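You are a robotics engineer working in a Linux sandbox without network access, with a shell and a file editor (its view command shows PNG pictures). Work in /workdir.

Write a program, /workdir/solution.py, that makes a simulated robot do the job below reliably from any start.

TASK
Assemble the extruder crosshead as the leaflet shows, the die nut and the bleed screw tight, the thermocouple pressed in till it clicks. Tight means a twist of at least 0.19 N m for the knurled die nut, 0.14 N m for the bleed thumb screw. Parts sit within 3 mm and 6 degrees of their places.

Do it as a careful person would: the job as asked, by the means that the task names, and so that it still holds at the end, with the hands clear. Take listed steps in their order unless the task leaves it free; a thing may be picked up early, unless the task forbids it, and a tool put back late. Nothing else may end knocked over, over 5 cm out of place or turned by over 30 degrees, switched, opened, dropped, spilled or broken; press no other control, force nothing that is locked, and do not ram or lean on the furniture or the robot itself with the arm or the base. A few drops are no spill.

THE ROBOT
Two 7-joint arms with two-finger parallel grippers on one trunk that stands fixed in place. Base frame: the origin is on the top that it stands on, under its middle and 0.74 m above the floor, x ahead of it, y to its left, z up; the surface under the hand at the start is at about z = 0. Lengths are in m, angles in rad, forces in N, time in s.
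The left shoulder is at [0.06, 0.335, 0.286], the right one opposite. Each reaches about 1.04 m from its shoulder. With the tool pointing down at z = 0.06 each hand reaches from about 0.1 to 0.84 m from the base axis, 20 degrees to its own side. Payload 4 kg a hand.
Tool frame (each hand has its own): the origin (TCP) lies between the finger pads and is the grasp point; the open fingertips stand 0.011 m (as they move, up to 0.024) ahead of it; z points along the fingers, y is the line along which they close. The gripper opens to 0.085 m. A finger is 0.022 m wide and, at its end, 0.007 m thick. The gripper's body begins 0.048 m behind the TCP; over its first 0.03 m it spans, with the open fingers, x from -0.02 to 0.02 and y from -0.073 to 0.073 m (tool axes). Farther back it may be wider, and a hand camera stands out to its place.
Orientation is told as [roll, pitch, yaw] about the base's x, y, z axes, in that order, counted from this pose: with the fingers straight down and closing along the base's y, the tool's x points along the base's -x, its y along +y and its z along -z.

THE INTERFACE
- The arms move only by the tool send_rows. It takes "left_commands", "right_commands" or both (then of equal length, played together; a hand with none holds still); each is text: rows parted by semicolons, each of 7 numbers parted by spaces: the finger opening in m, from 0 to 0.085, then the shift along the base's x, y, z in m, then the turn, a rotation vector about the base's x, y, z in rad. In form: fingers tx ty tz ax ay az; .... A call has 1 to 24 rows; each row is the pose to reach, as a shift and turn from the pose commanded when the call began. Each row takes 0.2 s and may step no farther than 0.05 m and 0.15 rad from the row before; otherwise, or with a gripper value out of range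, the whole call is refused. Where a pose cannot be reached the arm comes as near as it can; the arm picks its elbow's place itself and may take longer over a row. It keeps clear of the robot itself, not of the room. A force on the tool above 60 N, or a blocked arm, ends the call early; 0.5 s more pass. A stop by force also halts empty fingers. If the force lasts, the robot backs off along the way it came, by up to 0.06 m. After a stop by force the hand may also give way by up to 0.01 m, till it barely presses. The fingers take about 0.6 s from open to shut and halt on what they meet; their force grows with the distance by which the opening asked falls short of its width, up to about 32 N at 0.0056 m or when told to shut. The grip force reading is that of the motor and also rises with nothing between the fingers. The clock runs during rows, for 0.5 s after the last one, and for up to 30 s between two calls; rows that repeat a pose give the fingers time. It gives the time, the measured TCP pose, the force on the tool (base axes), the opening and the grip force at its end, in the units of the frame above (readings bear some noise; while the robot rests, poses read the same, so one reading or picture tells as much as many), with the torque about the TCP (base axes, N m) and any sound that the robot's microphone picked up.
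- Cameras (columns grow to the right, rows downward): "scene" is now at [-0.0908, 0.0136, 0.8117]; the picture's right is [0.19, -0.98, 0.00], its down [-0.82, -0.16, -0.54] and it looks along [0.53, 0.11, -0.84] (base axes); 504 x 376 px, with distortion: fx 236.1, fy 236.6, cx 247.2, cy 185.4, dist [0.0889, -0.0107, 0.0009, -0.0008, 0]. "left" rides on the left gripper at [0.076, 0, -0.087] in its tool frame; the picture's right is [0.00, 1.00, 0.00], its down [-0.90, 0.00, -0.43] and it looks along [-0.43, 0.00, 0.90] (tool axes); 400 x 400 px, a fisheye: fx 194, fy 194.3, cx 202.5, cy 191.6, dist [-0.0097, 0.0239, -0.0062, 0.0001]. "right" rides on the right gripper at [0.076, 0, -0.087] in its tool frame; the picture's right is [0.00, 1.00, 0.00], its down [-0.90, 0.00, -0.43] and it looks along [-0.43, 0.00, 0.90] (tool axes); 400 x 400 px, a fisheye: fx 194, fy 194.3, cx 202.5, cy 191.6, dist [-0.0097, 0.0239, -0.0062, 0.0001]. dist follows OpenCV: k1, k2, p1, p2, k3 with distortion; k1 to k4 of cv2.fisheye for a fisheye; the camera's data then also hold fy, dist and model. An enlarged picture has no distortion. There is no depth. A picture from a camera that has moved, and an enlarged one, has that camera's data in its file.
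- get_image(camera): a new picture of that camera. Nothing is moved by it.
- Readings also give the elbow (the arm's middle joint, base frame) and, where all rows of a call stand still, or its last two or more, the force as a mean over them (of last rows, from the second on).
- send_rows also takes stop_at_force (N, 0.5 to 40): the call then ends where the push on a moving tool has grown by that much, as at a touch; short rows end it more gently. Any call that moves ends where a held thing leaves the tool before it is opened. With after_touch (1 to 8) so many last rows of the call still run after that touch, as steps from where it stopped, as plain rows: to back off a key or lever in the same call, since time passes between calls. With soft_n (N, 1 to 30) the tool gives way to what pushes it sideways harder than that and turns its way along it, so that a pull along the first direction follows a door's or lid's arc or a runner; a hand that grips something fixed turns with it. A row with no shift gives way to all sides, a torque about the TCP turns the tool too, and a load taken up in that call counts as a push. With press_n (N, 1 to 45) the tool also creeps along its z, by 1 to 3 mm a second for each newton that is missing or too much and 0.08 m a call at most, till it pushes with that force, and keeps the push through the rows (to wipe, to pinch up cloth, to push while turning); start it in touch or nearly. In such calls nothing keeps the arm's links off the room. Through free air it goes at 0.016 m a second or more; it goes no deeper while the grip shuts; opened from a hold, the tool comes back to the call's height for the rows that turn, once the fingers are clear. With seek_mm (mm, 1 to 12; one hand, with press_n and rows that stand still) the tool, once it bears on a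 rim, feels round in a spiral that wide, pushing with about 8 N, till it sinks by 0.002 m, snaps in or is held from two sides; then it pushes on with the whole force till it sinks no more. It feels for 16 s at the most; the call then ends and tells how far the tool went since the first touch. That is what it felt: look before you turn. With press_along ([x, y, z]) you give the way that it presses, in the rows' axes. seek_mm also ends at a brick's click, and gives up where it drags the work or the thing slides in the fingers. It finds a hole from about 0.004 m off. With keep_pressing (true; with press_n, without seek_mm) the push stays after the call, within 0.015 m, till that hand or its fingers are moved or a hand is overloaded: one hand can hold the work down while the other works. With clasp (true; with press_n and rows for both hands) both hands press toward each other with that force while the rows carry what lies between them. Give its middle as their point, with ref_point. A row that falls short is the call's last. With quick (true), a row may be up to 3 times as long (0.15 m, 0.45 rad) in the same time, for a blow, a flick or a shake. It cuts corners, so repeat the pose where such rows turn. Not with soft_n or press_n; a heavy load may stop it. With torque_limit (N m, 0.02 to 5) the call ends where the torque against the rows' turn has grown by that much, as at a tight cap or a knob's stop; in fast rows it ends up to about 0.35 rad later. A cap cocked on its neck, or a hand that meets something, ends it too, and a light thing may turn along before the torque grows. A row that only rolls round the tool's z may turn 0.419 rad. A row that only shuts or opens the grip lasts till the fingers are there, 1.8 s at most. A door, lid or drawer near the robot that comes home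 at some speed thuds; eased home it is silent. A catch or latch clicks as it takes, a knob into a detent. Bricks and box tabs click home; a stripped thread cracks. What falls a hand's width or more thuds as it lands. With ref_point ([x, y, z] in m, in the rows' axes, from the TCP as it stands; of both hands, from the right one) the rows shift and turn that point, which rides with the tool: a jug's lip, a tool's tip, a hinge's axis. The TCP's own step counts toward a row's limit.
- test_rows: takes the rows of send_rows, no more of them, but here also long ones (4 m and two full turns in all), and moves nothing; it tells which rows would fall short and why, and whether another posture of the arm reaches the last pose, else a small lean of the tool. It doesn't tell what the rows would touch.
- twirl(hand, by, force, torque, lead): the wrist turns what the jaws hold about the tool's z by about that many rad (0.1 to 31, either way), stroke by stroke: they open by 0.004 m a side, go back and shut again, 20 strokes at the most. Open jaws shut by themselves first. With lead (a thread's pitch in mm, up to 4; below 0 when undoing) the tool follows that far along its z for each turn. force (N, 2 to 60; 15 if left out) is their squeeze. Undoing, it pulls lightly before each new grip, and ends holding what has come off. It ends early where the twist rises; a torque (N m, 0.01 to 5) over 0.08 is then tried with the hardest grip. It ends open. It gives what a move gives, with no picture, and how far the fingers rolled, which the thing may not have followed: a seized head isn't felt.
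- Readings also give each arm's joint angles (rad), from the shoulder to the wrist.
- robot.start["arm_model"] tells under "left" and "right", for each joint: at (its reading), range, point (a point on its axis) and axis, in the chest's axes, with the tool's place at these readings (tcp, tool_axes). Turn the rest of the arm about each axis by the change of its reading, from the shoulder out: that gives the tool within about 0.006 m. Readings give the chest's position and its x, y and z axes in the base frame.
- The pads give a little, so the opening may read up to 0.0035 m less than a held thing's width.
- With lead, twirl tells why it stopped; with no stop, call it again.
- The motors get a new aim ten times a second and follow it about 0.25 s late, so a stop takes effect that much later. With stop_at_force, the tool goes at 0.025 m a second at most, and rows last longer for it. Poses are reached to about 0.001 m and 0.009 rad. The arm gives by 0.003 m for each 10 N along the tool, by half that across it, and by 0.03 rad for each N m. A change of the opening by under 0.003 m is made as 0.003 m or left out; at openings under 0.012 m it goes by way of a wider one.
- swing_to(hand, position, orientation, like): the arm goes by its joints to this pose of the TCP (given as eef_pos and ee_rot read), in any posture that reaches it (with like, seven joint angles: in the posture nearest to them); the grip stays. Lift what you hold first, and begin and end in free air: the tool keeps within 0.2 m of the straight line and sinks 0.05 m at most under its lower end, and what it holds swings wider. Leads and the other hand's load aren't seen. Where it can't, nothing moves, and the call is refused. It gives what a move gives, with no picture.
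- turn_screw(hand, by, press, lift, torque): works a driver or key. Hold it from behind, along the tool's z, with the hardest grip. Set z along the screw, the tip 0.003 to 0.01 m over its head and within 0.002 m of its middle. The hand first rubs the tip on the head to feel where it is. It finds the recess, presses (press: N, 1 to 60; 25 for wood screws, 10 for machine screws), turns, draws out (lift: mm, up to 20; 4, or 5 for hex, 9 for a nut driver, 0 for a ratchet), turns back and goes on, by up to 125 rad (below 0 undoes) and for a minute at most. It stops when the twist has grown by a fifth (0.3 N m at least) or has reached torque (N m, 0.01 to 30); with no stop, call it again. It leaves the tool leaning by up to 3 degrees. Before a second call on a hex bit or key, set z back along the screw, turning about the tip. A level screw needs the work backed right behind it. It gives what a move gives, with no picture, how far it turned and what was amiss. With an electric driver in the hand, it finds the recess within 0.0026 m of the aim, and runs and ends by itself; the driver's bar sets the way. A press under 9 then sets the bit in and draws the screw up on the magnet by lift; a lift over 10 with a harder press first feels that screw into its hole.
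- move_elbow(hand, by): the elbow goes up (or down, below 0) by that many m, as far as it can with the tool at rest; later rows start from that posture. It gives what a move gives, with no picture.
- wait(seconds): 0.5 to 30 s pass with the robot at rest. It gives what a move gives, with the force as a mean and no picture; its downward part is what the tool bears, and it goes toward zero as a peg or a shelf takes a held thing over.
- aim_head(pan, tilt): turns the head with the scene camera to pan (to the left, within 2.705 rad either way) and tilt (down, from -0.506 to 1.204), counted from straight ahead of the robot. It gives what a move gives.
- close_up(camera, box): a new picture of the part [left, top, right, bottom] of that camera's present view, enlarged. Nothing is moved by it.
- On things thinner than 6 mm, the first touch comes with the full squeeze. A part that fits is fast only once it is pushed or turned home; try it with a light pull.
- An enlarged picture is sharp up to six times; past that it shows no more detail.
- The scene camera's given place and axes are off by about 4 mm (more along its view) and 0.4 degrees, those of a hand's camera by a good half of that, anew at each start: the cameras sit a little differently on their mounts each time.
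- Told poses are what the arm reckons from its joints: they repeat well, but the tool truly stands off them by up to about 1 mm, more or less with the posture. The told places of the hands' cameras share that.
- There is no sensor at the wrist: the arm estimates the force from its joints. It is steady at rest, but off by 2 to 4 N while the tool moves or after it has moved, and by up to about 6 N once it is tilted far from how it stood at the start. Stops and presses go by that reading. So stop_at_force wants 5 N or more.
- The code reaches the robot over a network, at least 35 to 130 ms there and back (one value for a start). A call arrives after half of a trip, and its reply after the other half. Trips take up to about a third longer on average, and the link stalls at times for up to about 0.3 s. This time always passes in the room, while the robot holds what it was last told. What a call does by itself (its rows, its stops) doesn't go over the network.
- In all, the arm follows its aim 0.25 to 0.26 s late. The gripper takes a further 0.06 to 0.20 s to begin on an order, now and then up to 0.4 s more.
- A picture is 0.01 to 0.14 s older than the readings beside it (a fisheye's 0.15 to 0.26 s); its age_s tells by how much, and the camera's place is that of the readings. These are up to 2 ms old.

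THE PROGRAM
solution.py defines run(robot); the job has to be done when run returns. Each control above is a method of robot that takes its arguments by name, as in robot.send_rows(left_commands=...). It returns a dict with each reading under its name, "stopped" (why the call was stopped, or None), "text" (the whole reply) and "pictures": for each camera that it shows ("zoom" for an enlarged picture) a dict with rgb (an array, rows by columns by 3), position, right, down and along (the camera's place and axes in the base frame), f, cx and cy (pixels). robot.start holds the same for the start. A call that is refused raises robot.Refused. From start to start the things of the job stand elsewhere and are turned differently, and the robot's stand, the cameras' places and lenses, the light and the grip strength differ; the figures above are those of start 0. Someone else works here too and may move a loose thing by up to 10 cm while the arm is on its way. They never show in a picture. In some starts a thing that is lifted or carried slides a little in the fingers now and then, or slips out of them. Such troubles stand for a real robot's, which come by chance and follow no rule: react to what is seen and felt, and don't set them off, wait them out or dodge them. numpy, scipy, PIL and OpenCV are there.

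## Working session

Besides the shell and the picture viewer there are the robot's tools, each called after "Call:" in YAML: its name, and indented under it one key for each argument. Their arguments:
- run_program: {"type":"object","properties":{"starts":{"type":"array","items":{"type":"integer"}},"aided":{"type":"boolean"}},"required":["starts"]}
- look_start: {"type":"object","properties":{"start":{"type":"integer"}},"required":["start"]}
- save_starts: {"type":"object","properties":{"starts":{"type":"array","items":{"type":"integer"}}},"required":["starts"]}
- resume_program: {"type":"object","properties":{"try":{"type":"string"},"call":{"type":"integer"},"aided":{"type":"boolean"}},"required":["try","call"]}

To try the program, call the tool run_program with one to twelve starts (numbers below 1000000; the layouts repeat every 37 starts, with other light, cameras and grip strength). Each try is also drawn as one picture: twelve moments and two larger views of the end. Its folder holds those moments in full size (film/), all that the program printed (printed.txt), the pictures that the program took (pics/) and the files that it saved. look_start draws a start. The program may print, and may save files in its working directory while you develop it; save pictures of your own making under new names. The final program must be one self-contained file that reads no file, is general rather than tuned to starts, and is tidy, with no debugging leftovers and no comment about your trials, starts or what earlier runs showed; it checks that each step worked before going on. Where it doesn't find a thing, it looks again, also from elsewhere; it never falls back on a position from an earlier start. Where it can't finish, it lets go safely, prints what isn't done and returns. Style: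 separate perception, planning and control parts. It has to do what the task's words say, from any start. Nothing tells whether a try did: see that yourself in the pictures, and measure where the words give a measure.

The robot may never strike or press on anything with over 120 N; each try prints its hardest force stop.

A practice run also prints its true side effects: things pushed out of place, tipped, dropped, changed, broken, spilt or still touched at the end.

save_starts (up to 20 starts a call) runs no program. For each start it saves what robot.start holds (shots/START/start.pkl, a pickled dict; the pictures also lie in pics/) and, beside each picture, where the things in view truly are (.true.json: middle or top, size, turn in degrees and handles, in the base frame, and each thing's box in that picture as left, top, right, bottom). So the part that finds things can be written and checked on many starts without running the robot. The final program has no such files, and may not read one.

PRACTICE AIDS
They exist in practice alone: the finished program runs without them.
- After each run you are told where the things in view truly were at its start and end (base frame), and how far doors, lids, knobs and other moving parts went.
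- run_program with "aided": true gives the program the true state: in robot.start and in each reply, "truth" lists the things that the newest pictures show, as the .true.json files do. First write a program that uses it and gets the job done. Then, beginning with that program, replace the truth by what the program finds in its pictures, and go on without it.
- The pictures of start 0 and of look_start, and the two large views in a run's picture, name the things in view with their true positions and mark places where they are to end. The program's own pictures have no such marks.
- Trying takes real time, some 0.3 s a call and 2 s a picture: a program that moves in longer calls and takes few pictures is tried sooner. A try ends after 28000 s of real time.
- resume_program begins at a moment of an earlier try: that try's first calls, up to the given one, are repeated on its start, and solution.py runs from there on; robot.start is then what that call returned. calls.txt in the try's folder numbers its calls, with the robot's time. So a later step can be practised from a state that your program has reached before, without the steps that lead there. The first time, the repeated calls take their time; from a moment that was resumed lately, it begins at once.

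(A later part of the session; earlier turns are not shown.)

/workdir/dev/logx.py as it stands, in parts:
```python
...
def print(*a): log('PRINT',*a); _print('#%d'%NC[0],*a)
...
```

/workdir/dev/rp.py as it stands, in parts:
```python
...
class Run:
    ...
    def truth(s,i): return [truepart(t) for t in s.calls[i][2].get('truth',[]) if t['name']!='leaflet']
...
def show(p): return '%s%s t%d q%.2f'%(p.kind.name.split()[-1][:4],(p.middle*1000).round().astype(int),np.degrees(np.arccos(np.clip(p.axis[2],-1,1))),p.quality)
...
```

```bash
cd /workdir; sed -n 60,171p src/p1b_models.py; cat dev/logx.py dev/rp.py
```

```text
        return not self.depths

    @cached_property
    def height(self):
        return self.shape.skin(2 * MM)[:, 2].max()

    @cached_property
    def foot(self):
        """The radius of its lower end."""
        points = self.shape.skin(2 * MM)
        return np.linalg.norm(points[points[:, 2] < 10 * MM, :2], axis=1).max()

    @lru_cache(maxsize=None)
    def rests(self):
        """Its poses at rest on the bench, with its middle over the origin."""
        turns = [turn(EY, np.radians(tilt)) for tilt in self.tilts]
        if not self.round:
            turns.append(turn(EY, np.pi / 2) @ turn(EZ, np.pi / 2))
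        return [frame((*(-R[:2, 2] * self.height / 2), -(self.shape.skin(2 * MM) @ R[2]).min()), R) for R in turns]

    def steady_rests(self):
        """The rests in which it is safe to set it down: on a broad end or on its side."""
        def steady(rest):
            points = placed(rest, self.shape.skin(2 * MM))
            return np.linalg.norm(points[points[:, 2] < 0.3 * MM, :2], axis=1).max() > 4 * MM
        return [rest for rest in self.rests() if steady(rest)]


HEATER = Kind("cartridge heater", Shape(Lathed([
    "steel", (0, 0), (5.1, 0), (6.1, 1), (6.1, 41), "ceramic", (8.4, 41), (8.4, 59.5), (7.9, 60), (2.9, 60),
    "brass", (2.9, 65.6), (2.5, 66), (0, 66)])),
    4, (0, 87), ((12, 1, 41), (16.7, 41, 60)))
SLIDE = Kind("screen slide", Shape(
    Block((-4, 4), (-20, 20), (0, 47), "steel"), Block((-5.3, 5.3), (-18.3, 18.3), (47, 63), "red"),
    Block((-7, 7), (-18.3, 18.3), (48.5, 61.3), "red"), Block((-5.3, 5.3), (-20, 20), (48.5, 61.3), "red"),
    spot(15, (4, 0, 19), "brass", ALONG_X), spot(15, (-4, 0, 19), "brass", ALONG_X.T)),
    1, (0, 86, 180), ((40, 0, 63),), ((8, 0, 47), (14.1, 47, 63)))
THERMOCOUPLE = Kind("thermocouple", Shape(Lathed([
    "steel", (0, 0.7), (1.9, 0.7), (2.9, 1.8), (2.9, 18.4), (6.7, 18.4), (7.6, 19.4), (7.6, 31.7), (7, 32.6),
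    "yellow", (7, 50.9), (5.9, 52), (0, 52)])),
    1, (0, 93, 180), ((15.6, 18, 32), (14.1, 32, 52)))
SCREW = Kind("bleed screw", Shape(Lathed([
    "brass", (0, 0), (3, 0), (3.9, 1), (3.9, 13), (7, 13), (7, 18), (12.6, 18), (12.6, 30.4), (12, 31), (0, 31)])),
    1, (0, 65, 90, 180), ((7.8, 1, 13), (14, 13, 18), (25.8, 18, 31)))
CARTRIDGE = Kind("flow cartridge", Shape(Lathed([
    "steel", (0, 0), (14, 0), (15, 1), (15, 12), "black", (15, 14), "steel", (15, 26.2), "black", (15, 35),
    "steel", (15, 67), (13.9, 68), (7.2, 68), (6.2, 67), "hole", (0, 67)])),
    1, (0, 90, 180), ((30, 0, 68),))
TIP = Kind("guide tip", Shape(Lathed([
    "brass", (0, 0), (4.9, 0), (5.9, 1), (5.9, 19), (7.9, 19), (7.9, 28), (2, 40.3), (0, 40.3)])),
    1, (0, 88), ((11.8, 1, 19), (15.8, 19, 28)))
CUP = Kind("die cup", Shape(Lathed([
    "black", (10, 12), (15.3, 12), (15.3, 1), (16.3, 0), (19, 0), (19, 33.2), (18.2, 34), (12, 34), (11.3, 33.2),
    (11.3, 28), (10, 28), (10, 12)])),
    1, (0, 90, 180), ((38.1, 0, 34),))
DIE = Kind("extrusion die", Shape(Lathed([
    "steel", (2.4, 6), (6, 0), (11, 0), (11, 6), (8, 6), (8, 17), (7, 18), (2.4, 18), "hole", (2.4, 6)])),
    1, (0, 103, 180), ((21.8, 0, 6), (16, 6, 17)))
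RING = Kind("thrust ring", Shape(Lathed([
    "copper", (8.4, 0.8), (9.2, 0), (17.2, 0), (18, 0.8), (18, 8.2), (17.2, 9), (9.2, 9), (8.4, 8.2), (8.4, 0.8)])),
    1, (0, 90), ((36, 0, 9),))
NUT = Kind("die nut", Shape(Lathed([
    "hole", (11.9, 57), (22, 57), (22, 0), "gunmetal", (26, 0), (27, 1), (27, 62.2), (26, 63), (11.9, 63),
    (11.9, 57)])),
    1, (0, 90, 180), ((53.9, 0, 63),))
KINDS = (HEATER, SLIDE, THERMOCOUPLE, SCREW, CARTRIDGE, TIP, CUP, DIE, RING, NUT)


@dataclass(eq=False)
class Part(Body):
    kind: Kind
    floor: float = 0.0
    grain: float = np.inf   # the pixel size of the picture in which it was found
    quality: float = 0.0    # how well it matched there

    @property
    def axis(self):
        return self.pose[:3, 2]

    @property
    def lowest(self):
        return self.skin(2 * MM)[:, 2].min()


@dataclass(eq=False)
class Seat:
    """Where a part belongs on the crosshead (mm)."""
    kind: Kind
    place: tuple        # of the part's underside, when it is home
    mouth: float        # how far above that it first meets its hole's rim
    clear: float        # how far above that it is clear of all that it goes over
    thread: float = 0   # how far above that it rests on its thread
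    lead: float = 0     # of that thread
    twist: float = 0    # N m to which it is screwed tight
    push: float = 0     # N with which it is pressed till it clicks

    def part(self, crosshead):
        """The part at home."""
        return Part(self.kind.shape, crosshead.pose @ frame(np.array(self.place) * MM), self.kind)


# The steps, in the leaflet's order.
SEATS = (*(Seat(HEATER, (x, y, 26), 40, 40) for x, y in HEATER_HOLES),
         Seat(SLIDE, (-104, 0, 22), 40, 40),
         Seat(THERMOCOUPLE, (-68, 0, 44), 18, 18, push=20),
         Seat(SCREW, (82, 0, 43), 13, 13, thread=8, lead=1.35, twist=0.22),
         Seat(CARTRIDGE, (0, 0, 26), 56, 56),
         Seat(TIP, (0, 0, 74.5), 19.5, 19.5),
         Seat(CUP, (0, 0, 82), 12, 34),
         Seat(DIE, (0, 0, 110), 6, 6),
         Seat(RING, (0, 0, 116), 12, 12),
         Seat(NUT, (0, 0, 69), 13, 59, thread=8, lead=2, twist=0.3))


# ---- dev logging
import time, pickle, traceback, resource
np.set_printoptions(precision=4,suppress=True,linewidth=200)
if 'REPLAY' not in globals():
    LOG=open('log.txt','w'); REC=open('replies.pkl','wb')
    def log(*a,_p=print): _p(*a,file=LOG,flush=True)
else: REC=None
_call=Rig.call; NC=[0]
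def _slim(r):
    r=dict(r)
    if r.get('pictures'): r['pictures']={k:{a:b for a,b in p.items() if a!='rgb'} for k,p in r['pictures'].items()}
    return r
_init=Rig.__init__
def _init2(self,robot):
    if REC: pickle.dump(('start',{},_slim(robot.start)),REC); REC.flush()
    _init(self,robot)
Rig.__init__=_init2
def _logged(self,name,**k):
    h=k.get('hand') or ('left' if 'left_commands' in k else 'right' if 'right_commands' in k else None)
    opts={a:b for a,b in k.items() if a not in('left_commands','right_commands','hand','position','orientation','like')}
    NC[0]+=1
    try: r=_call(self,name,**k)
    except Refusal as e:
        if REC: pickle.dump((name,k,str(e)),REC); REC.flush()
        NC[0]-=1; log('  #%d'%NC[0],name,h,'REFUSED',e,self.joints[h].round(2) if h else '',np.round(k.get('like',0),2)); raise
    if REC: pickle.dump((name,k,_slim(r)),REC); REC.flush()
    if h:
        extra=np.round(self.joints[h]-k['like'],2) if 'like' in k else self.joints[h].round(2)
        log('  #%d'%NC[0],'%.1f'%r['time_s'],name,h[0],opts or '',(self.tool(h)[:3,3]*1000).round(1),'w%.1f'%(self.width(h)*1000),'F',np.round(self.readings[h+'_wrist_force'],1),'q',extra)
        known=('time_s','left_','right_','chest','head','left j','right j')
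        for l in r['text'].split('\n'):
            if l.strip() and not l.startswith(known): log('      |',l[:200])
    else: log('  #%d'%NC[0],name,opts)
    return r
Rig.call=_logged
def show(p): return '%s%s t%d q%.2f'%(p.kind.name.split()[-1][:4],(p.middle*1000).round().astype(int),np.degrees(np.arccos(np.clip(p.axis[2],-1,1))),p.quality)
_update=Scene.update
def _update2(self,view):
    a=list(self.loose); t=time.process_time(); _update(self,view)
    log('    update %.1fs'%(time.process_time()-t),'-',[show(p) for p in a if p not in self.loose],'+',[show(p) for p in self.loose if p not in a])
Scene.update=_update2
_cal=calibrate
def calibrate(c,v):
    r=_cal(c,v); log('CAL',r[0].pose[:2,3],np.degrees(np.arctan2(r[0].pose[1,0],r[0].pose[0,0])).round(2),'was',c.pose[:2,3],{h:(len(v[h]),(m[:3,3]*1000).round(1),np.degrees(Rotation.from_matrix(m[:3,:3]).as_rotvec()).round(2)) for h,m in r[1].items()},r[2]); return r
_hm=head_mount
def head_mount(v,b):
    m=_hm(v,b); log('HEAD',(m[:3,3]*1000).round(1),np.degrees(Rotation.from_matrix(m[:3,:3]).as_rotvec()).round(2)); return m
def usage(): return 'cpu %.0fs mem %dMB'%(time.process_time(),resource.getrusage(resource.RUSAGE_SELF).ru_maxrss/1024)
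def pd(a,b): d=inverse(a)@b; return '%s/%s'%((d[:3,3]*1000).round(1),np.degrees(Rotation.from_matrix(d[:3,:3]).as_rotvec()).round(1))
def wrap(owner,name,post=None,pre=None):
    f=globals()[name] if owner is None else getattr(owner,name)
    def g(*a,**k):
        if pre: log(pre(*a,**k))
        t=time.process_time(); r=f(*a,**k)
        if post: log('   ',name,'%.1fs'%(time.process_time()-t),post(r,*a,**k))
        return r
    if owner is None: globals()[name]=g
    else: setattr(owner,name,g)
def gs(g): return 'pitch %.0f w%.0f lvl %.0f'%(np.degrees(np.arccos(np.clip(-g.pose[2,2],-1,1))),g.width*1000,(g.pose[2,3]+tip_reach(g.width)*g.pose[2,2])*1000)
def ls(l): return l and '%s %s lean %.0f cost %.1f to %s'%(l.hand,gs(l.grip),np.degrees(np.arccos(min(1,-l.pick.tool[2,2]))),l.cost,'seat' if l.target.enclosed else show(l.target.part))
wrap(None,'measure_held',lambda r,v,p,tool,w,s:'%s sup %.2f'%(pd(tool,r[0].pose@inverse(p.pose)@tool),r[1]))
wrap(None,'measure_crosshead',lambda r,v,c,s:pd(c.pose,r.pose))
wrap(None,'measure_seated',lambda r,v,p,s,h:'%s %s sup %.2f'%(p.kind.name,pd(p.pose,r[0].pose),r[1]))
wrap(Scene,'measure',lambda r,s,v,p:'%s %s sup %.2f'%(show(r[0]),pd(p.pose,r[0].pose),r[1]))
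wrap(Planner,'leg',lambda r,s,p,seat,j:'%s %s'%(show(p),ls(r)))
wrap(Handler,'lower',lambda r,s,seat,stop:'%s %s'%(seat.kind.name,None if r is None else ((s.rig.tool(s.hold.hand)-r)[:3,3]*1000).round(1)))
wrap(Planner,'clearing',lambda r,s,p,seat,j:r and '%s %s rough %s'%(show(r[0]),ls(r[1]),r[1].grip.rough))
wrap(Job,'complete',pre=lambda s,seat:'===== %s #%d %s'%(seat.kind.name,NC[0],usage()))
_print=print
def print(*a): log('PRINT',*a); _print('#%d'%NC[0],*a)
_run=run
def run(robot):
    try: _run(robot)
    except Exception: log(traceback.format_exc()); _print(traceback.format_exc()[-200:])
    _print(usage())
def dump_state(job):
    sc,h=job.scene,job.handler.hold
    pickle.dump(dict(X=sc.crosshead.pose,L=sc.leaflet and sc.leaflet.pose,seen=sc.seen,mounts=job.rig.mounts,loose=[(KINDS.index(p.kind),p.pose,p.grain,p.quality,p.floor) for p in sc.loose],
        fitted=[(SEATS.index(s),p.pose) for s,p in sc.fitted.items()],hold=h and (h.hand,KINDS.index(h.kind),h.grip.pose,h.grip.width)),open('state_%d.pkl'%NC[0],'wb'))
JOB=[]; _ji=Job.__init__
def _ji2(s,*a): _ji(s,*a); JOB.append(s)
Job.__init__=_ji2
_cu=Rig.close_up
def _cu2(s,*a):
    v=_cu(s,*a)
    if REC and JOB: dump_state(JOB[0])
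    return v
Rig.close_up=_cu2
"""recorded runs: Run(dir).view(n) etc."""
from pl import *
class Run:
    def __init__(s,name):
        s.d=rundir(name); f=open(s.d+'/replies.pkl','rb'); s.R=[]
        while 1:
            try: s.R.append(pickle.load(f))
            except EOFError: break
        s.calls=[r for r in s.R if isinstance(r[2],dict)]
        files=sorted((f for f in glob.glob(s.d+'/pics/*.png') if not os.path.basename(f).startswith('000')),key=lambda f:int(os.path.basename(f).split('_')[0])); s.files={}
        for i,(n,k,r) in enumerate(s.calls):
            if i and r.get('pictures'):
                for c in r['pictures']: s.files[i,c]=files.pop(0)
        S=s.calls[0][2]; s.arms={h:Arm(S['arm_model'][h],np.array(S['chest position'])) for h in HANDS}
    def reply(s,i):
        r=dict(s.calls[i][2]); r['pictures']={c:{**p,'rgb':np.ascontiguousarray(cv2.imread(s.files[i,c] if i else f'{s.d}/pics/000_{c}.png')[...,::-1])} for c,p in (r.get('pictures') or {}).items()}; return r
    def rig(s,i):
        class R: start=s.reply(0)
        g=Rig(R)
        for n,k,r in s.calls[1:i+1]: g.readings.update(r)
        return g
    def state(s,i):
        fs=[(int(f.split('_')[-1][:-4]),f) for f in glob.glob(s.d+'/state_*.pkl')]; st=pickle.load(open(max(f for f in fs if f[0]<=i)[1],'rb'))
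        mk=lambda k,P,g=np.inf,q=0,f=0.:Part(KINDS[k].shape,P,KINDS[k],f,g,q)
        sc=Scene(Body(CROSSHEAD,st['X'])); sc.leaflet=st['L'] is not None and Body(LEAFLET,st['L']) or None; sc.seen=st['seen']
        sc.loose=[mk(*p) for p in st['loose']]; sc.fitted={SEATS[k]:mk(KINDS.index(SEATS[k].kind),P) for k,P in st['fitted']}; sc.mounts=st['mounts']; sc.hold=st['hold']
        return sc,Planner(s.arms,sc),s.rig(i).joints
    def view(s,i):
        k=s.calls[i][1]; g=s.rig(i)
        try: m=s.state(i)[0].mounts[k['camera']]
        except ValueError: m=np.eye(4)
        return View(list(s.reply(i)['pictures'].values())[0],m,g.bodies())
    def truth(s,i): return [truepart(t) for t in s.calls[i][2].get('truth',[]) if t['name']!='leaflet']
def sheet(ims,cols=4,size=330,out='/workdir/pics/m.png'):
    ims=[cv2.resize(i,(size,size*i.shape[0]//i.shape[1]),interpolation=cv2.INTER_AREA) for i in ims]; h=max(i.shape[0] for i in ims)
    ims=[np.pad(i,((0,h-i.shape[0]),(0,0),(0,0))) for i in ims]; ims+=[0*ims[0]]*(-len(ims)%cols)
    cv2.imwrite(out,np.vstack([np.hstack(ims[i:i+cols]) for i in range(0,len(ims),cols)]))
def label(im,t): im=np.ascontiguousarray(im); cv2.putText(im,str(t),(4,18),0,.6,(0,255,255),2); return im
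def show(p): return '%s%s t%d q%.2f'%(p.kind.name.split()[-1][:4],(p.middle*1000).round().astype(int),np.degrees(np.arccos(np.clip(p.axis[2],-1,1))),p.quality)
if __name__=='__main__':
    r=Run(sys.argv[1]); sheet([label(r.view(int(i)).rgb[...,::-1],i) for i in sys.argv[2:]],min(4,len(sys.argv)-2))
```

```bash
cd /workdir; ls runs | tail -12; d=$(ls -d runs/014*start51); grep -n "=====\|PRINT" $d/log.txt | cut -c1-200 | head -40; awk '/===== bleed/{f=1} f{print; n++} n>45{exit}' $d/log.txt | cut -c1-230
```

```text
013_start3
013_start4
014_start15
014_start28
014_start33
014_start35
014_start36
014_start40
014_start49
014_start50
014_start51
014_start58
70:===== cartridge heater #50 cpu 28s mem 154MB
104:===== cartridge heater #70 cpu 31s mem 166MB
137:===== cartridge heater #89 cpu 46s mem 178MB
173:===== cartridge heater #111 cpu 48s mem 178MB
212:===== screen slide #136 cpu 52s mem 178MB
247:===== thermocouple #157 cpu 58s mem 178MB
307:PRINT Fitting the thermocouple: the thermocouple does not go in.
326:===== bleed screw #206 cpu 70s mem 215MB
338:PRINT Fitting the bleed screw: the bleed screw is not where it was a moment ago.
345:PRINT Fitting the bleed screw: the right arm has no clear way.
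361:PRINT Fitting the bleed screw: the fingers shut to 6.8 mm on the bleed screw.
417:PRINT Fitting the bleed screw: the bleed screw is not where it was a moment ago.
432:PRINT Fitting the bleed screw: the fingers shut to 6.8 mm on the bleed screw.
451:PRINT Fitting the bleed screw: the fingers shut to 6.4 mm on the bleed screw.
470:PRINT Fitting the bleed screw: the fingers shut to 6.8 mm on the bleed screw.
486:PRINT Fitting the bleed screw: the bleed screw is not where it was a moment ago.
501:PRINT Fitting the bleed screw: the fingers shut to 6.8 mm on the bleed screw.
520:PRINT Fitting the bleed screw: the fingers shut to 6.4 mm on the bleed screw.
539:PRINT Fitting the bleed screw: the bleed screw is not where it was a moment ago.
551:PRINT Fitting the bleed screw: the bleed screw is not where it was a moment ago.
563:PRINT Fitting the bleed screw: the bleed screw is not where it was a moment ago.
574:PRINT Fitting the bleed screw: the bleed screw is not where it was a moment ago.
593:PRINT Fitting the bleed screw: the fingers shut to 6.4 mm on the bleed screw.
612:PRINT Fitting the bleed screw: the fingers shut to 6.4 mm on the bleed screw.
617:PRINT Stopped: the bleed screw could not be fitted. Not done: bleed screw, flow cartridge, guide tip, die cup, extrusion die, thrust ring, die nut.
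===== bleed screw #206 cpu 70s mem 215MB
    leg 1.1s scre[156  44  10] t65 q1.44 right pitch 60 w26 lvl 26 lean 5 cost 3.8 to seat
  #207 398.1 swing_to r  [170.5  39.5 132.5] w0.0 F [ 0.3 -1.7 -0.7] q [ 0. -0.  0. -0.  0.  0. -0.]
  #208 399.6 send_rows r  [169.6  39.6 132.5] w38.0 F [ 0.  -1.9 -0.9] q [ 0.67  0.55 -0.75  1.95  0.38  0.81  1.25]
  #209 close_up {'camera': 'right', 'box': [73, 38, 332, 297]}
    update 0.6s - [] + []
    measure 0.1s scre[156  44  10] t65 q1.44 [-0.1  0.5 -0.3]/[ 0.3  0.  -0.1] sup 0.45
  #210 401.8 send_rows r  [170.5  40.7 131.3] w38.0 F [-0.7 -1.9 -0.5] q [ 0.69  0.55 -0.74  1.95  0.38  0.81  1.23]
  #211 403.4 send_rows r  [170.   39.6  77.5] w38.0 F [-0.2 -1.5  0.3] q [ 0.75  0.64 -0.65  2.01  0.48  0.65  1.16]
  #212 close_up {'camera': 'right', 'box': [157, 136, 247, 226]}
    measure 0.2s scre[157  45  10] t64 q1.44 [0.2 1.1 0.3]/[ 0.9 -0.2 -0.4] sup 0.25
  #213 405.5 send_rows r  [169.9  39.7 132.4] w38.0 F [ 0.7 -1.3 -0.9] q [ 0.68  0.54 -0.75  1.95  0.38  0.8   1.23]
PRINT Fitting the bleed screw: the bleed screw is not where it was a moment ago.
    leg 1.0s scre[156  44  10] t65 q1.44 right pitch 60 w26 lvl 26 lean 5 cost 4.5 to seat
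  #214 416.4 swing_to r  [170.3  40.2 132. ] w38.0 F [ 0.4 -0.5  0.1] q [ 0.01 -0.01  0.02  0.   -0.01 -0.01  0.02]
  #215 417.8 send_rows r  [169.6  40.2 132.1] w38.0 F [-0.1 -0.5 -0.2] q [ 0.7   0.54 -0.73  1.94  0.37  0.81 -1.9 ]
  #216 close_up {'camera': 'right', 'box': [73, 45, 330, 302]}
    update 8.8s - ['scre[156  44  10] t65 q1.44'] + ['scre[171  40  16] t0 q2.21']
    measure 0.1s scre[171  40  15] t0 q2.21 [-0.3 -0.2 -0. ]/[-0. -0.  0.] sup 0.77
PRINT Fitting the bleed screw: the right arm has no clear way.
    leg 1.0s scre[171  40  15] t0 q2.21 right pitch 15 w26 lvl 19 lean 15 cost 1.9 to seat
  #217 433.1 swing_to l  [437.5 646.3 626.2] w60.0 F [-1.6 -0.3  0.2] q [ 0.03  0.    0.04 -0.   -0.01  0.    0.  ]
  #218 435.8 swing_to r  [167.3  42.2 142.3] w38.0 F [ 0.4 -0.9 -1.5] q [ 0.  0.  0. -0. -0.  0.  0.]
  #219 437.3 send_rows r  [167.3  42.1 142.1] w38.0 F [ 0.5 -0.7 -1.4] q [ 1.43  0.47 -0.06  1.88  0.33  0.94 -2.22]
  #220 close_up {'camera': 'right', 'box': [79, 70, 325, 315]}
    update 0.4s - [] + []
    measure 0.1s scre[168  41  15] t0 q2.21 [-3.2  0.6 -0. ]/[-0. -0.  0.] sup 0.73
  #221 439.3 send_rows r  [164.2  42.5 142.4] w38.0 F [ 0.7 -0.9 -0.1] q [ 1.44  0.47 -0.06  1.88  0.33  0.93 -2.24]
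  #222 440.9 send_rows r  [164.5  42.7  86.5] w38.0 F [-0.1 -1.9 -0.4] q [ 1.46  0.57 -0.03  1.93  0.36  0.78 -2.29]
  #223 close_up {'camera': 'right', 'box': [160, 162, 244, 246]}
    measure 0.2s scre[167  41  15] t0 q2.21 [-0.7  0.4 -0.1]/[ 0. -0.  0.] sup 0.43
  #224 443.6 send_rows r {'stop_at_force': 10} [163.4  42.7  42.3] w38.0 F [ 0.2 -2.4  0.7] q [ 1.48  0.67  0.    1.96  0.39  0.66 -2.34]
  #225 445.0 send_rows r  [163.7  43.5  43.9] w6.8 F [ 0.9 -1.9  3.7] q [ 1.48  0.67 -0.    1.96  0.39  0.66 -2.33]
  #226 446.4 send_rows r  [163.4  42.8  42.3] w38.0 F [ 0.8 -2.   0.8] q [ 1.5   0.67  0.01  1.96  0.4   0.66 -2.35]
  #227 448.7 send_rows r  [163.6  42.9 142.7] w38.0 F [ 0.1 -1.5 -0.6] q [ 1.46  0.47 -0.04  1.88  0.32  0.94 -2.23]
PRINT Fitting the bleed screw: the fingers shut to 6.8 mm on the bleed screw.
  #228 450.2 swing_to r  [150.   47.5 211.3] w38.0 F [ 1.2 -0.4 -1. ] q [-0.   -0.   -0.01  0.    0.    0.   -0.01]
  #229 451.6 send_rows r  [150.2  47.5 210.2] w85.3 F [ 1.8 -0.4 -0.2] q [ 1.59  0.38 -0.    1.79  0.37  1.14 -2.14]
  #230 close_up {'camera': 'right', 'box': [86, 74, 318, 306]}
    update 0.7s - [] + []
  #231 456.2 swing_to r  [ 447.7 -203.8  406.6] w85.3 F [-0.4 -0.3  0.6] q [ 0.09 -0.    0.1   0.   -0.01  0.    0.01]
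  #232 459.9 swing_to r  [ 309.5 -538.4  609.9] w85.3 F [ 0.5 -2.1 -0.5] q [ 0.  0.  0. -0.  0.  0.  0.]
  #233 aim_head {'pan': -0.10315323375388183, 'tilt': 1.143303312529378}
  #234 wait {'seconds': 0.5}
  #235 get_image {'camera': 'scene'}
  #236 close_up {'camera': 'scene', 'box': [199, 163, 303, 241]}
```

```bash
cd /workdir/dev; export OMP_NUM_THREADS=1 OPENBLAS_NUM_THREADS=1; python3 rp.py 014_start51 209 212 216 220 223 230; python3 -c "
from rp import *
r=Run('014_start51')
for i in (0,209,216,223): print(i,[show(p) for p in r.truth(i) if 'screw' in p.kind.name])
"; sed -n 1,220p ../src/p3_match.py
```

```text
0 ['scre[164  43  16] t180 q0.00']
209 ['scre[164  43  16] t180 q0.00']
216 ['scre[164  43  16] t180 q0.00']
223 ['scre[164  43  16] t180 q0.00']


# ======================================================================================
# Perception: finding shapes by their colours
# ======================================================================================

# Each material's tint against the mat's, as means and then spreads: first where the surface
# mirrors the bench, then where it mirrors the room above.
TINTS = {
    "steel": ((-0.33, 0.02, 0.02, 0.18, 0.06, 0.05), (0.58, 0.17, 0.15, 0.2, 0.03, 0.03)),
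    "gunmetal": ((-0.57, 0.03, 0.05, 0.17, 0.04, 0.04), (0.48, 0.17, 0.16, 0.18, 0.03, 0.03)),
    "black": ((-1.29, -0.01, 0.05, 0.35, 0.06, 0.07), (-0.44, 0.11, 0.18, 0.24, 0.03, 0.05)),
    "hole": ((-1.21, 0.13, 0.11, 0.59, 0.06, 0.06), (-0.35, 0.18, 0.17, 0.69, 0.06, 0.1)),
    "ceramic": ((0.33, 0.17, 0.07, 0.2, 0.03, 0.03), (0.64, 0.19, 0.09, 0.15, 0.03, 0.03)),
    "brass": ((-0.58, 0.2, -0.34, 0.25, 0.08, 0.19), (0.29, 0.33, -0.41, 0.26, 0.07, 0.13)),
    "red": ((-0.41, 1.1, 0.02, 0.2, 0.25, 0.04), (0.04, 0.9, 0.08, 0.15, 0.23, 0.04)),
    "yellow": ((0.13, 0.34, -0.3, 0.15, 0.03, 0.07), (0.3, 0.33, -0.58, 0.15, 0.05, 0.19)),
    "copper": ((0.3, 0.46, -0.17, 0.35, 0.17, 0.11), (0.3, 0.46, -0.17, 0.35, 0.17, 0.11)),
    "blue": ((-0.8, -0.23, 0.35, 0.15, 0.09, 0.08), (-0.0, -0.21, 0.43, 0.33, 0.06, 0.03)),
    "cream": ((-0.02, 0.18, 0.03, 0.43, 0.04, 0.03), (0.72, 0.2, 0.07, 0.15, 0.03, 0.03)),
    "paper": ((0.47, 0.2, 0.1, 0.3, 0.03, 0.03), (0.46, 0.2, 0.1, 0.24, 0.03, 0.03)),
    "wall": ((0.12, 0.12, 0.15, 0.25, 0.03, 0.03), (0.12, 0.12, 0.15, 0.25, 0.03, 0.03))}
MAT_SPREADS = ((0.13, 0.022, 0.022), (0.3, 0.035, 0.035))


def likelihood(tints, mean, spread):
    return (1 + (((tints - mean) / spread) ** 2).sum(-1) / 6) ** -4.5 / (14 * np.prod(spread))


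def widened(mask, cells=1):
    return cv2.dilate(np.uint8(mask), np.ones((2 * cells + 1, 2 * cells + 1))) > 0


class Patch:
    """A grid of sight lines toward points, with the odds that each shows a material and not what is
    known to be there: the mat or one of the screens."""

    def __init__(self, view, points, screens):
        pixels, ranges = view.project(points), np.linalg.norm(points - view.eye, axis=2)
        self.view, self.rays, self.known = view, unit(points - view.eye), {}
        self.tints = tint(sample(view.smooth, pixels)) - view.mat
        self.plain = (0.8 * likelihood(self.tints, 0, MAT_SPREADS[0])
                      + 0.2 * likelihood(self.tints, (-0.25, 0, 0), MAT_SPREADS[1]) + 0.1)
        self.open, self.backed = view.shows(pixels), np.zeros(ranges.shape, bool)
        for body in (*view.robot, *screens):
            depths, looks = looks_of(body, view.eye, self.rays)
            if body.shape.printed or body in view.robot:
                self.open &= ~widened(looks >= 0, 5 if body.shape.printed else 2)
                continue
            self.open &= depths > ranges - 15 * MM
            for material in np.unique(looks[looks >= 0] // 2):
                near = widened(looks // 2 == material)
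                self.plain[near] += self.likelihood(2 * material, near) + self.likelihood(2 * material + 1, near)
                self.backed |= near

    def likelihood(self, look, where=Ellipsis):
        numbers = TINTS[MATERIALS[look // 2]][look % 2]
        return likelihood(self.tints[where], numbers[:3], numbers[3:])

    def odds(self, look):
        """Log odds for one look; a screen may hide what is sought, so it speaks less against it."""
        if look not in self.known:
            ratio = np.clip(self.likelihood(look) / self.plain, np.where(self.backed, 0.3, 0.08), 12)
            self.known[look] = np.float32(np.log(ratio) * self.open)
        return self.known[look]


def looks_of(body, eye, rays):
    """The range at which each of a grid of sight lines meets the body, and what it shows there: twice
    the material's number, plus one where the surface mirrors what is above; below zero for a miss."""
    flat, toward = rays.reshape(-1, 3), body.middle - eye
    ranges, looks = np.full(len(flat), np.inf), np.full(len(flat), -1)
    near = np.flatnonzero(toward @ toward - (flat @ toward) ** 2 < body.shape.radius ** 2)
    if len(near):
        ranges[near], normals, materials = body.hit(eye, flat[near])
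        looks[near] = 2 * materials + (flat[near, 2] > 2 * dot(flat[near], normals) * normals[:, 2])
    return ranges.reshape(rays.shape[:2]), looks.reshape(rays.shape[:2])


def square(view, centre, grain, half):
    """A square grid of points round a centre, facing the view's eye."""
    axes, steps = axes_along(centre - view.eye), np.arange(-half, half + 1) * grain
    return centre + steps[None, :, None] * axes[:, 0] + steps[:, None, None] * axes[:, 1]


@dataclass
class Match:
    body: Body
    score: float        # the odds summed over its silhouette, in mm²
    quality: float      # their mean over the part of the silhouette that is in sight
    in_sight: float     # that part's share


def slide_to_fit(view, guesses, screens, grain, slack):
    """Slides each of several bodies, all near one sight line, level to where its colours fit best.
    Returns the matches, the best first."""
    centre, play = np.mean([body.middle for body in guesses], axis=0), int(slack / grain)
    distance, sight = np.linalg.norm(centre - view.eye), unit(centre - view.eye)
    towards = [body.middle - view.eye for body in guesses]
    halves = [int((1.05 * body.shape.radius + np.linalg.norm(np.cross(toward, sight))) * distance / (toward @ sight)
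                  / grain) + 1 for body, toward in zip(guesses, towards)]
    mid = max(halves) + play
    points = square(view, centre, grain, mid)
    patch, matches = Patch(view, points, screens), []
    for body, toward, half in zip(guesses, towards, halves):
        window, wide = slice(mid - half, mid + half + 1), slice(mid - half - play, mid + half + play + 1)
        ranges, looks = looks_of(body, view.eye, patch.rays[window, window])
        if body.floor:
            looks[view.eye[2] + ranges * patch.rays[window, window, 2] < body.floor] = -1
        scores = sum(cv2.matchTemplate(patch.odds(look)[wide, wide], np.float32(looks == look), cv2.TM_CCORR)
                     for look in np.unique(looks[looks >= 0]))
        row, column = np.unravel_index(scores.argmax(), scores.shape)
        ray = toward + (points[mid - play + row, mid - play + column] - centre) * (toward @ sight) / distance
        seen = patch.open[wide, wide][row:row + len(looks), column:column + len(looks)][looks >= 0]
        matches.append(Match(body.moved(shifted(body.pose, ray * toward[2] / ray[2] - toward)),
                             scores.max() * (grain / MM) ** 2, scores.max() / max(seen.sum(), 1), seen.mean()))
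    return sorted(matches, key=lambda match: -match.score)


def spun(body, angles):
    """Copies of a body turned about the upright through its middle."""
    return [body.moved(turned(body.pose, turn(EZ, angle), body.middle)) for angle in angles]


def ground(xs, ys, z):
    """A level grid of points."""
    return np.stack([*np.meshgrid(xs, ys), np.full((len(ys), len(xs)), z)], -1)


def settle(view, body, screens, degrees, grain, slack):
    """The best match of a body that is turned by up to so many degrees from where it is thought to be."""
    angles = np.radians(np.linspace(-degrees, degrees, 9 if degrees else 1))
    return slide_to_fit(view, spun(body, angles), screens, grain, slack)[0]


def find_crosshead(view):
    """The crosshead, roughly, from a wide view: steel on a blue plate with the rack beside it."""
    points = ground(np.arange(0, 0.9, 0.005), np.arange(-0.6, 0.6, 0.005), 0.02)
    patch = Patch(view, points, [])
    blue, steel = (cv2.blur(np.maximum(patch.odds(2 * MATERIALS.index(name) + 1), 0), (31, 31))
                   for name in ("blue", "steel"))
    promise, best = np.minimum(blue, steel), (0, None)
    for _ in range(3):
        seed = points[np.unravel_index(promise.argmax(), promise.shape)] * (1, 1, 0)
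        promise[np.linalg.norm(points - seed, axis=2) < 0.18] = 0
        guesses = spun(Body(CROSSHEAD, frame(seed)), np.radians(range(0, 360, 12)))
        for match in slide_to_fit(view, guesses, [], 6 * MM, 0.1)[:4]:
            rack = settle(view, Body(RACK, match.body.pose @ RACK_PLACE), [], 0, 6 * MM, 0.04)
            if match.quality > 0.4 and match.score + max(rack.score, 0) > best[0]:
                best = match.score + max(rack.score, 0), match.body
    return best[1] and settle(view, best[1], [], 10, 3 * MM, 0.03).body


def find_leaflet(view, near, screens):
    """The match of the leaflet, which stands within a hand's breadth or two of a given pose."""
    rough = settle(view, Body(LEAFLET, near), screens, 28, 10 * MM, 0.2).body
    return settle(view, settle(view, rough, screens, 7, 6 * MM, 0.03).body, screens, 2, 4 * MM, 0.012)


def hypotheses(eye, ray, underside, floor):
    """Every kind of part in every rest at one level, with its middle on a sight line."""
    for kind in KINDS:
        for rest in kind.rests():
            part = Part(kind.shape, shifted(rest, underside * EZ), kind, floor)
            if underside == floor or (part.axis[2] > 0.99 and kind.foot < 6.5 * MM):
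                part = part.moved(shifted(part.pose, eye + ray * (part.middle[2] - eye[2]) / ray[2] - part.middle))
                yield from spun(part, np.radians(range(0, 360 if abs(part.axis[2]) < 0.99 else 1 if kind.round else 180,
                                                       30)))


def refined(view, part, screens, degrees=16, slack=5 * MM):
    """The best match of a part near where it is thought to be, as finely as the view allows."""
    grain = max(view.pixel_size(part.middle), part.shape.radius / 30)
    return settle(view, part, screens, 0 if part.kind.round and abs(part.axis[2]) > 0.99 else degrees, grain, slack)


def identify(view, levels, screens, plausible):
    """The matches that best explain one place in a view, out of lists of guesses by level; the best first."""
    best = {}
    for guesses in filter(None, levels):
        for match in slide_to_fit(view, guesses, screens, 2 * MM, 0.03):
            key = match.body.kind, round(match.body.axis[2], 2), round(match.body.pose[2, 3], 3)
            if key not in best and match.score > 30 and plausible(match.body):
                best[key] = match
    rough = sorted(best.values(), key=lambda match: -match.score)
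    fine = [refined(view, match.body, screens) for match in rough[:6] if match.score > rough[0].score / 2]
    return sorted((match for match in fine if plausible(match.body)), key=lambda match: -match.score)
```

View /workdir/pics/m.png

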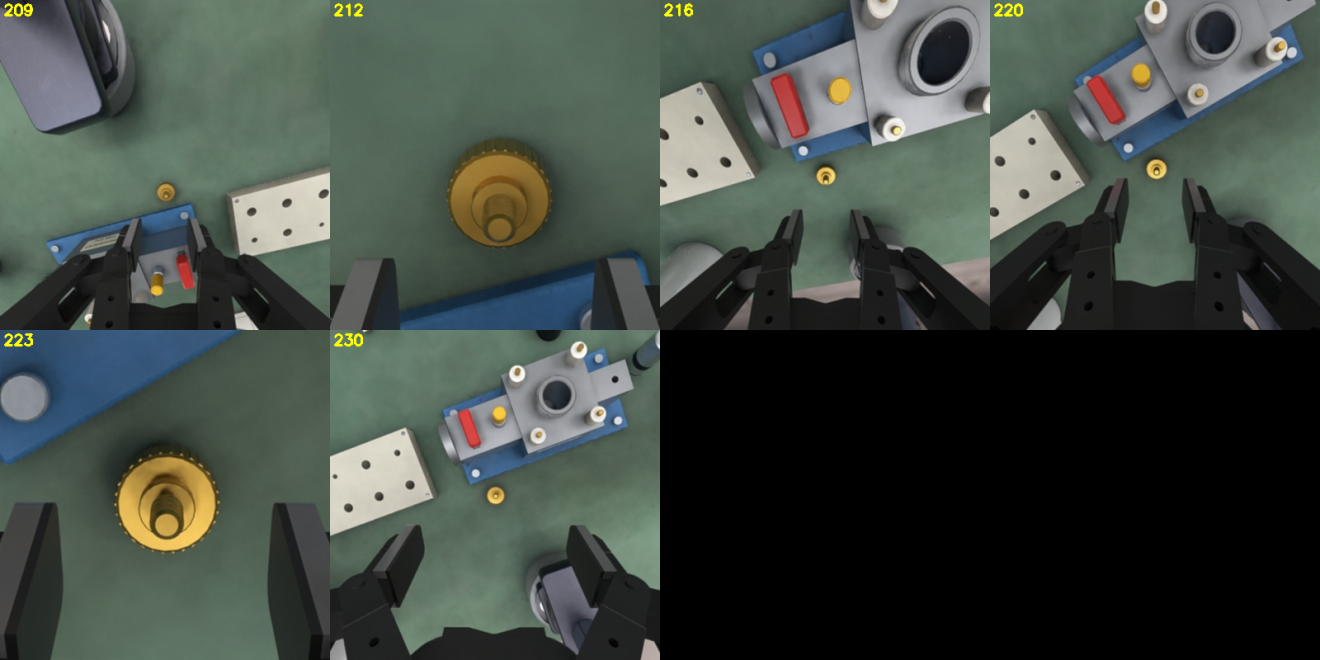

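```bash
cd /workdir; cat src/p2_view.py; cat dev/pl.py | head -60; cat dev/t42.py
```

```text
# ======================================================================================
# Perception: pictures and edge fitting
# ======================================================================================

def tint(rgb):
    """Brightness, redness and blueness, as logarithms, so that a change of light only shifts them."""
    r, g, b = np.moveaxis(np.log(rgb + 10), -1, 0)
    return np.stack([(r + g + b) / 3, r - g, b - g], -1)


class View:
    """One picture, with its camera's lens and place (`mount` corrects the told place) and the
    robot's bodies as they stood."""

    def __init__(self, picture, mount=np.eye(4), robot=()):
        self.rgb, self.robot = np.asarray(picture["rgb"]), robot
        self.told = frame(picture["position"], np.c_[picture["right"], picture["down"], picture["along"]])
        self.told[:3, :3] = Rotation.from_matrix(self.told[:3, :3]).as_matrix()
        self.focal = np.array([picture["f"], picture.get("fy", picture["f"])])
        self.centre = np.array([picture["cx"], picture["cy"]])
        self.model, self.dist = picture.get("model"), picture.get("dist")
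        self.size = np.array(self.rgb.shape[1::-1])
        self.smooth = cv2.GaussianBlur(self.rgb.astype(np.float32), (0, 0), 0.8)
        self.pose = self.told @ mount

    @cached_property
    def mat(self):
        """The tint of the green bench mat in this picture, which stands for its light."""
        tints = tint(self.smooth[::4, ::4]).reshape(-1, 3)
        green = tints[(tints[:, 1] < -0.04) & (tints[:, 2] < -0.06) & (tints[:, 1:].sum(1) < -0.17)]
        return np.median(green, axis=0) if len(green) > 100 else np.array([4.6, -0.15, -0.19])

    @property
    def eye(self):
        return self.pose[:3, 3]

    def project(self, points, pose=None):
        """Pixels of base-frame points; those outside the lens's field land far off the picture."""
        seen = local(self.pose if pose is None else pose, points)
        aside = np.maximum(np.hypot(seen[..., 0], seen[..., 1]), 1e-12)
        angle = np.arctan2(aside, seen[..., 2])
        if self.model == "fisheye":
            out = angle * np.polyval([*self.dist[::-1], 1], angle ** 2)
        else:
            out = np.tan(np.minimum(angle, 1.3))
            if self.model == "radial":
                out = out * (1 + self.dist[0] * out ** 2 + self.dist[1] * out ** 4)
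        out = np.where(angle < (1.08 if self.model else 1.3), out, 10)
        return seen[..., :2] * (out / aside)[..., None] * self.focal + self.centre

    def shows(self, pixels, border=2):
        return ((pixels >= border) & (pixels <= self.size - 1 - border)).all(-1)

    def pixel_size(self, point):
        return np.linalg.norm(point - self.eye) / self.focal[0]

    def rays(self, step):
        """A grid of sight lines over an enlarged picture, so many pixels apart."""
        pixels = np.stack(np.meshgrid(*(np.arange(2, size - 2, step) for size in self.size)), -1)
        return unit(np.dstack([(pixels - self.centre) / self.focal, np.ones(pixels.shape[:2])]) @ self.pose[:3, :3].T)


def sample(image, pixels):
    """Values of an image at a two-dimensional array of pixel places."""
    return cv2.remap(image, pixels.astype(np.float32), None, cv2.INTER_LINEAR, borderMode=cv2.BORDER_REPLICATE)


class Outline:
    """The edges of a body that one view can see, and the picture's contrast across them."""

    def __init__(self, view, body, screens, reach):
        grain = view.pixel_size(body.pose[:3, 3])
        points, directions = body.shape.edges(local(body.pose, view.eye), max(4 * grain, 0.8 * MM))
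        self.reach = max(2.5, reach / grain)
        world = placed(body.pose, points)
        keep = np.flatnonzero(view.shows(view.project(world), 4))
        for screen in (body, *view.robot, *screens):
            keep = keep[~screen.hides(world[keep], view.eye)]
        self.view, self.body, self.points, self.grain = view, body, points[keep], grain
        self.pixels = view.project(world[keep])
        along = unit(view.project(placed(body.pose, self.points + 1e-4 * directions[keep])) - self.pixels)
        self.normals = along[:, ::-1] * (1, -1)
        self.steps = np.arange(-np.ceil(self.reach) - 2, np.ceil(self.reach) + 2.1, 0.5)
        self.contrast = np.zeros((len(keep), len(self.steps)))
        if len(keep):
            across = self.pixels[:, None] + self.steps[:, None] * self.normals[:, None]
            colours = np.sqrt(sum(sample(view.smooth, across + k * along[:, None]) for k in (-1.5, 0, 1.5)) / 3 + 8)
            self.contrast[:, 1:-1] = np.linalg.norm(colours[:, 2:] - colours[:, :-2], axis=2)

    def matches(self):
        """For each point, the offset in pixels to the likeliest edge, and a weight for it."""
        before, here, after = self.contrast[:, :-2], self.contrast[:, 1:-1], self.contrast[:, 2:]
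        steps, rows = self.steps[1:-1], np.arange(len(here))
        peak = (here >= before) & (here > after) & (np.abs(steps) <= self.reach)
        strength = peak * here ** 2 / (here ** 2 + 0.35 ** 2)
        best = (strength * np.exp(-(steps / self.reach) ** 2)).argmax(1)
        a, b, c = before[rows, best], here[rows, best], after[rows, best]
        return steps[best] + 0.25 * (c - a) / np.maximum(2 * b - a - c, 1e-6), strength[rows, best]

    def agreement(self, poses, blur):
        """For each of many nearby poses of the body, how well its edges lie on those of the picture."""
        if not len(self.points):
            return np.zeros(len(poses))
        colours = np.sqrt(self.view.smooth + 8)
        gx, gy = (cv2.Sobel(colours, cv2.CV_32F, dx, 1 - dx) / 8 for dx in (1, 0))
        slopes = np.dstack([dot(gx, gx), 2 * dot(gx, gy), dot(gy, gy)])
        slopes = cv2.GaussianBlur(slopes / (slopes[..., :1] + slopes[..., 2:] + 0.3 ** 2), (0, 0), blur / self.grain)
        few = slice(None, None, len(self.points) // 300 + 1)
        nx, ny = self.normals[few].T
        found = sample(slopes, self.view.project(placed(poses, self.points[few])))
        return dot(found, np.c_[nx * nx, nx * ny, ny * ny]).mean(1)

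    def found(self):
        """Whether each point lies on an edge of the picture."""
        offsets, weights = self.matches()
        return (np.abs(offsets) < max(1.3, 0.3 * MM / self.grain)) & (weights > 0.2)


def fit_edges(arrange, spread, screens=(), reaches=(2, 1.5, 1, 0.5, 0.3), start=0.0):
    """Least-squares fit of models to the edges in pictures, within `reaches` (mm) that narrow.

    `arrange(x)` gives a list of (view, camera pose, body) for the unknowns x, which are expected
    within `spread` of zero. Returns x and the share of the edges that were found."""
    spread = np.asarray(spread, float)
    x = np.zeros(len(spread)) + start

    def outlines(reach):
        for view, pose, _ in arrange(x):
            view.pose = pose
        return [Outline(view, body, screens, reach) for view, _, body in arrange(x)]

    def across(lines, x):
        return np.concatenate([((view.project(placed(body.pose, line.points), pose) - line.pixels)
                                * line.normals).sum(1) for line, (view, pose, body) in zip(lines, arrange(x))])

    for reach in reaches:
        lines = outlines(reach * MM)
        offsets, weights = map(np.concatenate, zip(*(line.matches() for line in lines)))
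        scale = np.concatenate([np.full(len(line.points), max(0.5, line.reach / 4)) for line in lines])
        slopes = np.stack([across(lines, x + 0.01 * step) for step in np.diag(spread)], 1) / 0.01
        change = np.zeros(len(x))
        for _ in range(6):
            trust = 0.1 * weights / (scale ** 2 + (offsets - slopes @ change) ** 2) / (
                1 + ((offsets - slopes @ change) / (3 * scale)) ** 2)
            weighed = slopes.T * trust
            change = np.linalg.solve(weighed @ slopes + np.eye(len(x)), weighed @ offsets - x / spread)
        x = x + change * spread
    found = np.concatenate([line.found() for line in outlines(0)])
    return x, found.sum() / max(len(found), 12)


def fit_body(view, body, screens, spread, reaches=(2, 1.5, 1, 0.5, 0.3), about=None):
    """A body moved onto its edges in one view, and the share of them that was found. The spread is
    that of its shift along and turn about the axes of `about`: by default upright at its middle."""
    about = frame(body.middle) if about is None else about

    def arrange(x):
        return [(view, view.pose, body.moved(nudged(about, x) @ inverse(about) @ body.pose))]

    x, support = fit_edges(arrange, spread, screens, reaches)
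    return arrange(x)[0][2], support
from dv import *
def setup(n,X=None):
    S,T=shot(n); arms={h:Arm(S['arm_model'][h],np.array(S['chest position'])) for h in HANDS}
    if X is None:
        g=glob.glob(f'/workdir/runs/*_start{n}/bench.pkl'); X=pickle.load(open(g[0],'rb'))[0] if g else pickle.load(open('/workdir/dev/bench0.pkl','rb'))[n][0]
    sc=Scene(Body(CROSSHEAD,X)); sc.seen[:]=True; sc.leaflet=trueleaf(T); sc.loose=[truepart(t) for t in T if t['name']!='leaflet']
    pl=Planner(arms,sc); J={h:np.array(S[h+'_joint angles']) for h in HANDS}; J={h:pl.parked(h,J) for h in HANDS}
    return sc,pl,J
def upto(sc,k):
    for seat in SEATS[:k]:
        f=sc.found(seat.kind)
        if f: sc.loose.remove(f[0])
        sc.fitted[seat]=seat.part(sc.crosshead)
def gs(g): return 'p%.0f w%.0f tip(%.0f,%.0f) c%.2f'%(np.degrees(np.arctan2(-g.pose[0,2]-g.pose[1,2],-g.pose[2,2])),g.width*1000,*((g.pose[:3,3]+tip_reach(g.width)*g.pose[:3,2])[[0,2]]*1000),g.cost)
from rp import *
P=pickle.load(open('routes.pkl','rb'))
for i in eval(sys.argv[1]):
    n,k,p,*_=P[i]; sc,pl,J=setup(n); upto(sc,k); seat=SEATS[k]; f=sc.found(seat.kind); sc.loose.remove(f[0]) if f else 0
    p=Part(KINDS[p[0]].shape,p[1],KINDS[p[0]]); sc.loose.append(p); t=time.process_time(); s=''
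    for a in range(8):
        leg=pl.leg(p,seat,J) or (c:=pl.clearing(p,seat,J)) and c[1]
        if not leg: s+=' noleg'; break
        h=leg.hand; s+=' %s%.1f%s'%(h[0],leg.cost,'' if leg.target.enclosed else '>'); o=pl.parked(other(h),J)
        if not pl.space(h,o).route(J[h],leg.pick.joints,hand_points(85)): pl.dead_ends[h]+=[J[h],leg.pick.joints]; s+='x'; continue
        st=leg.target.handiest(h,leg.grip,leg.pick.joints)[0]
        if pl.space(h,o,p).route(leg.pick.joints,st.joints,np.vstack([hand_points(leg.grip.opening(0)),local(leg.grip.pose,p.kind.shape.skin(6*MM))])): s+=' OK'; break
        s+=' NOBACK'; pl.dead_ends[h]+=[st.joints,leg.pick.joints]
    print(i,show(p),s,'%.0fs'%(time.process_time()-t),flush=True)
```

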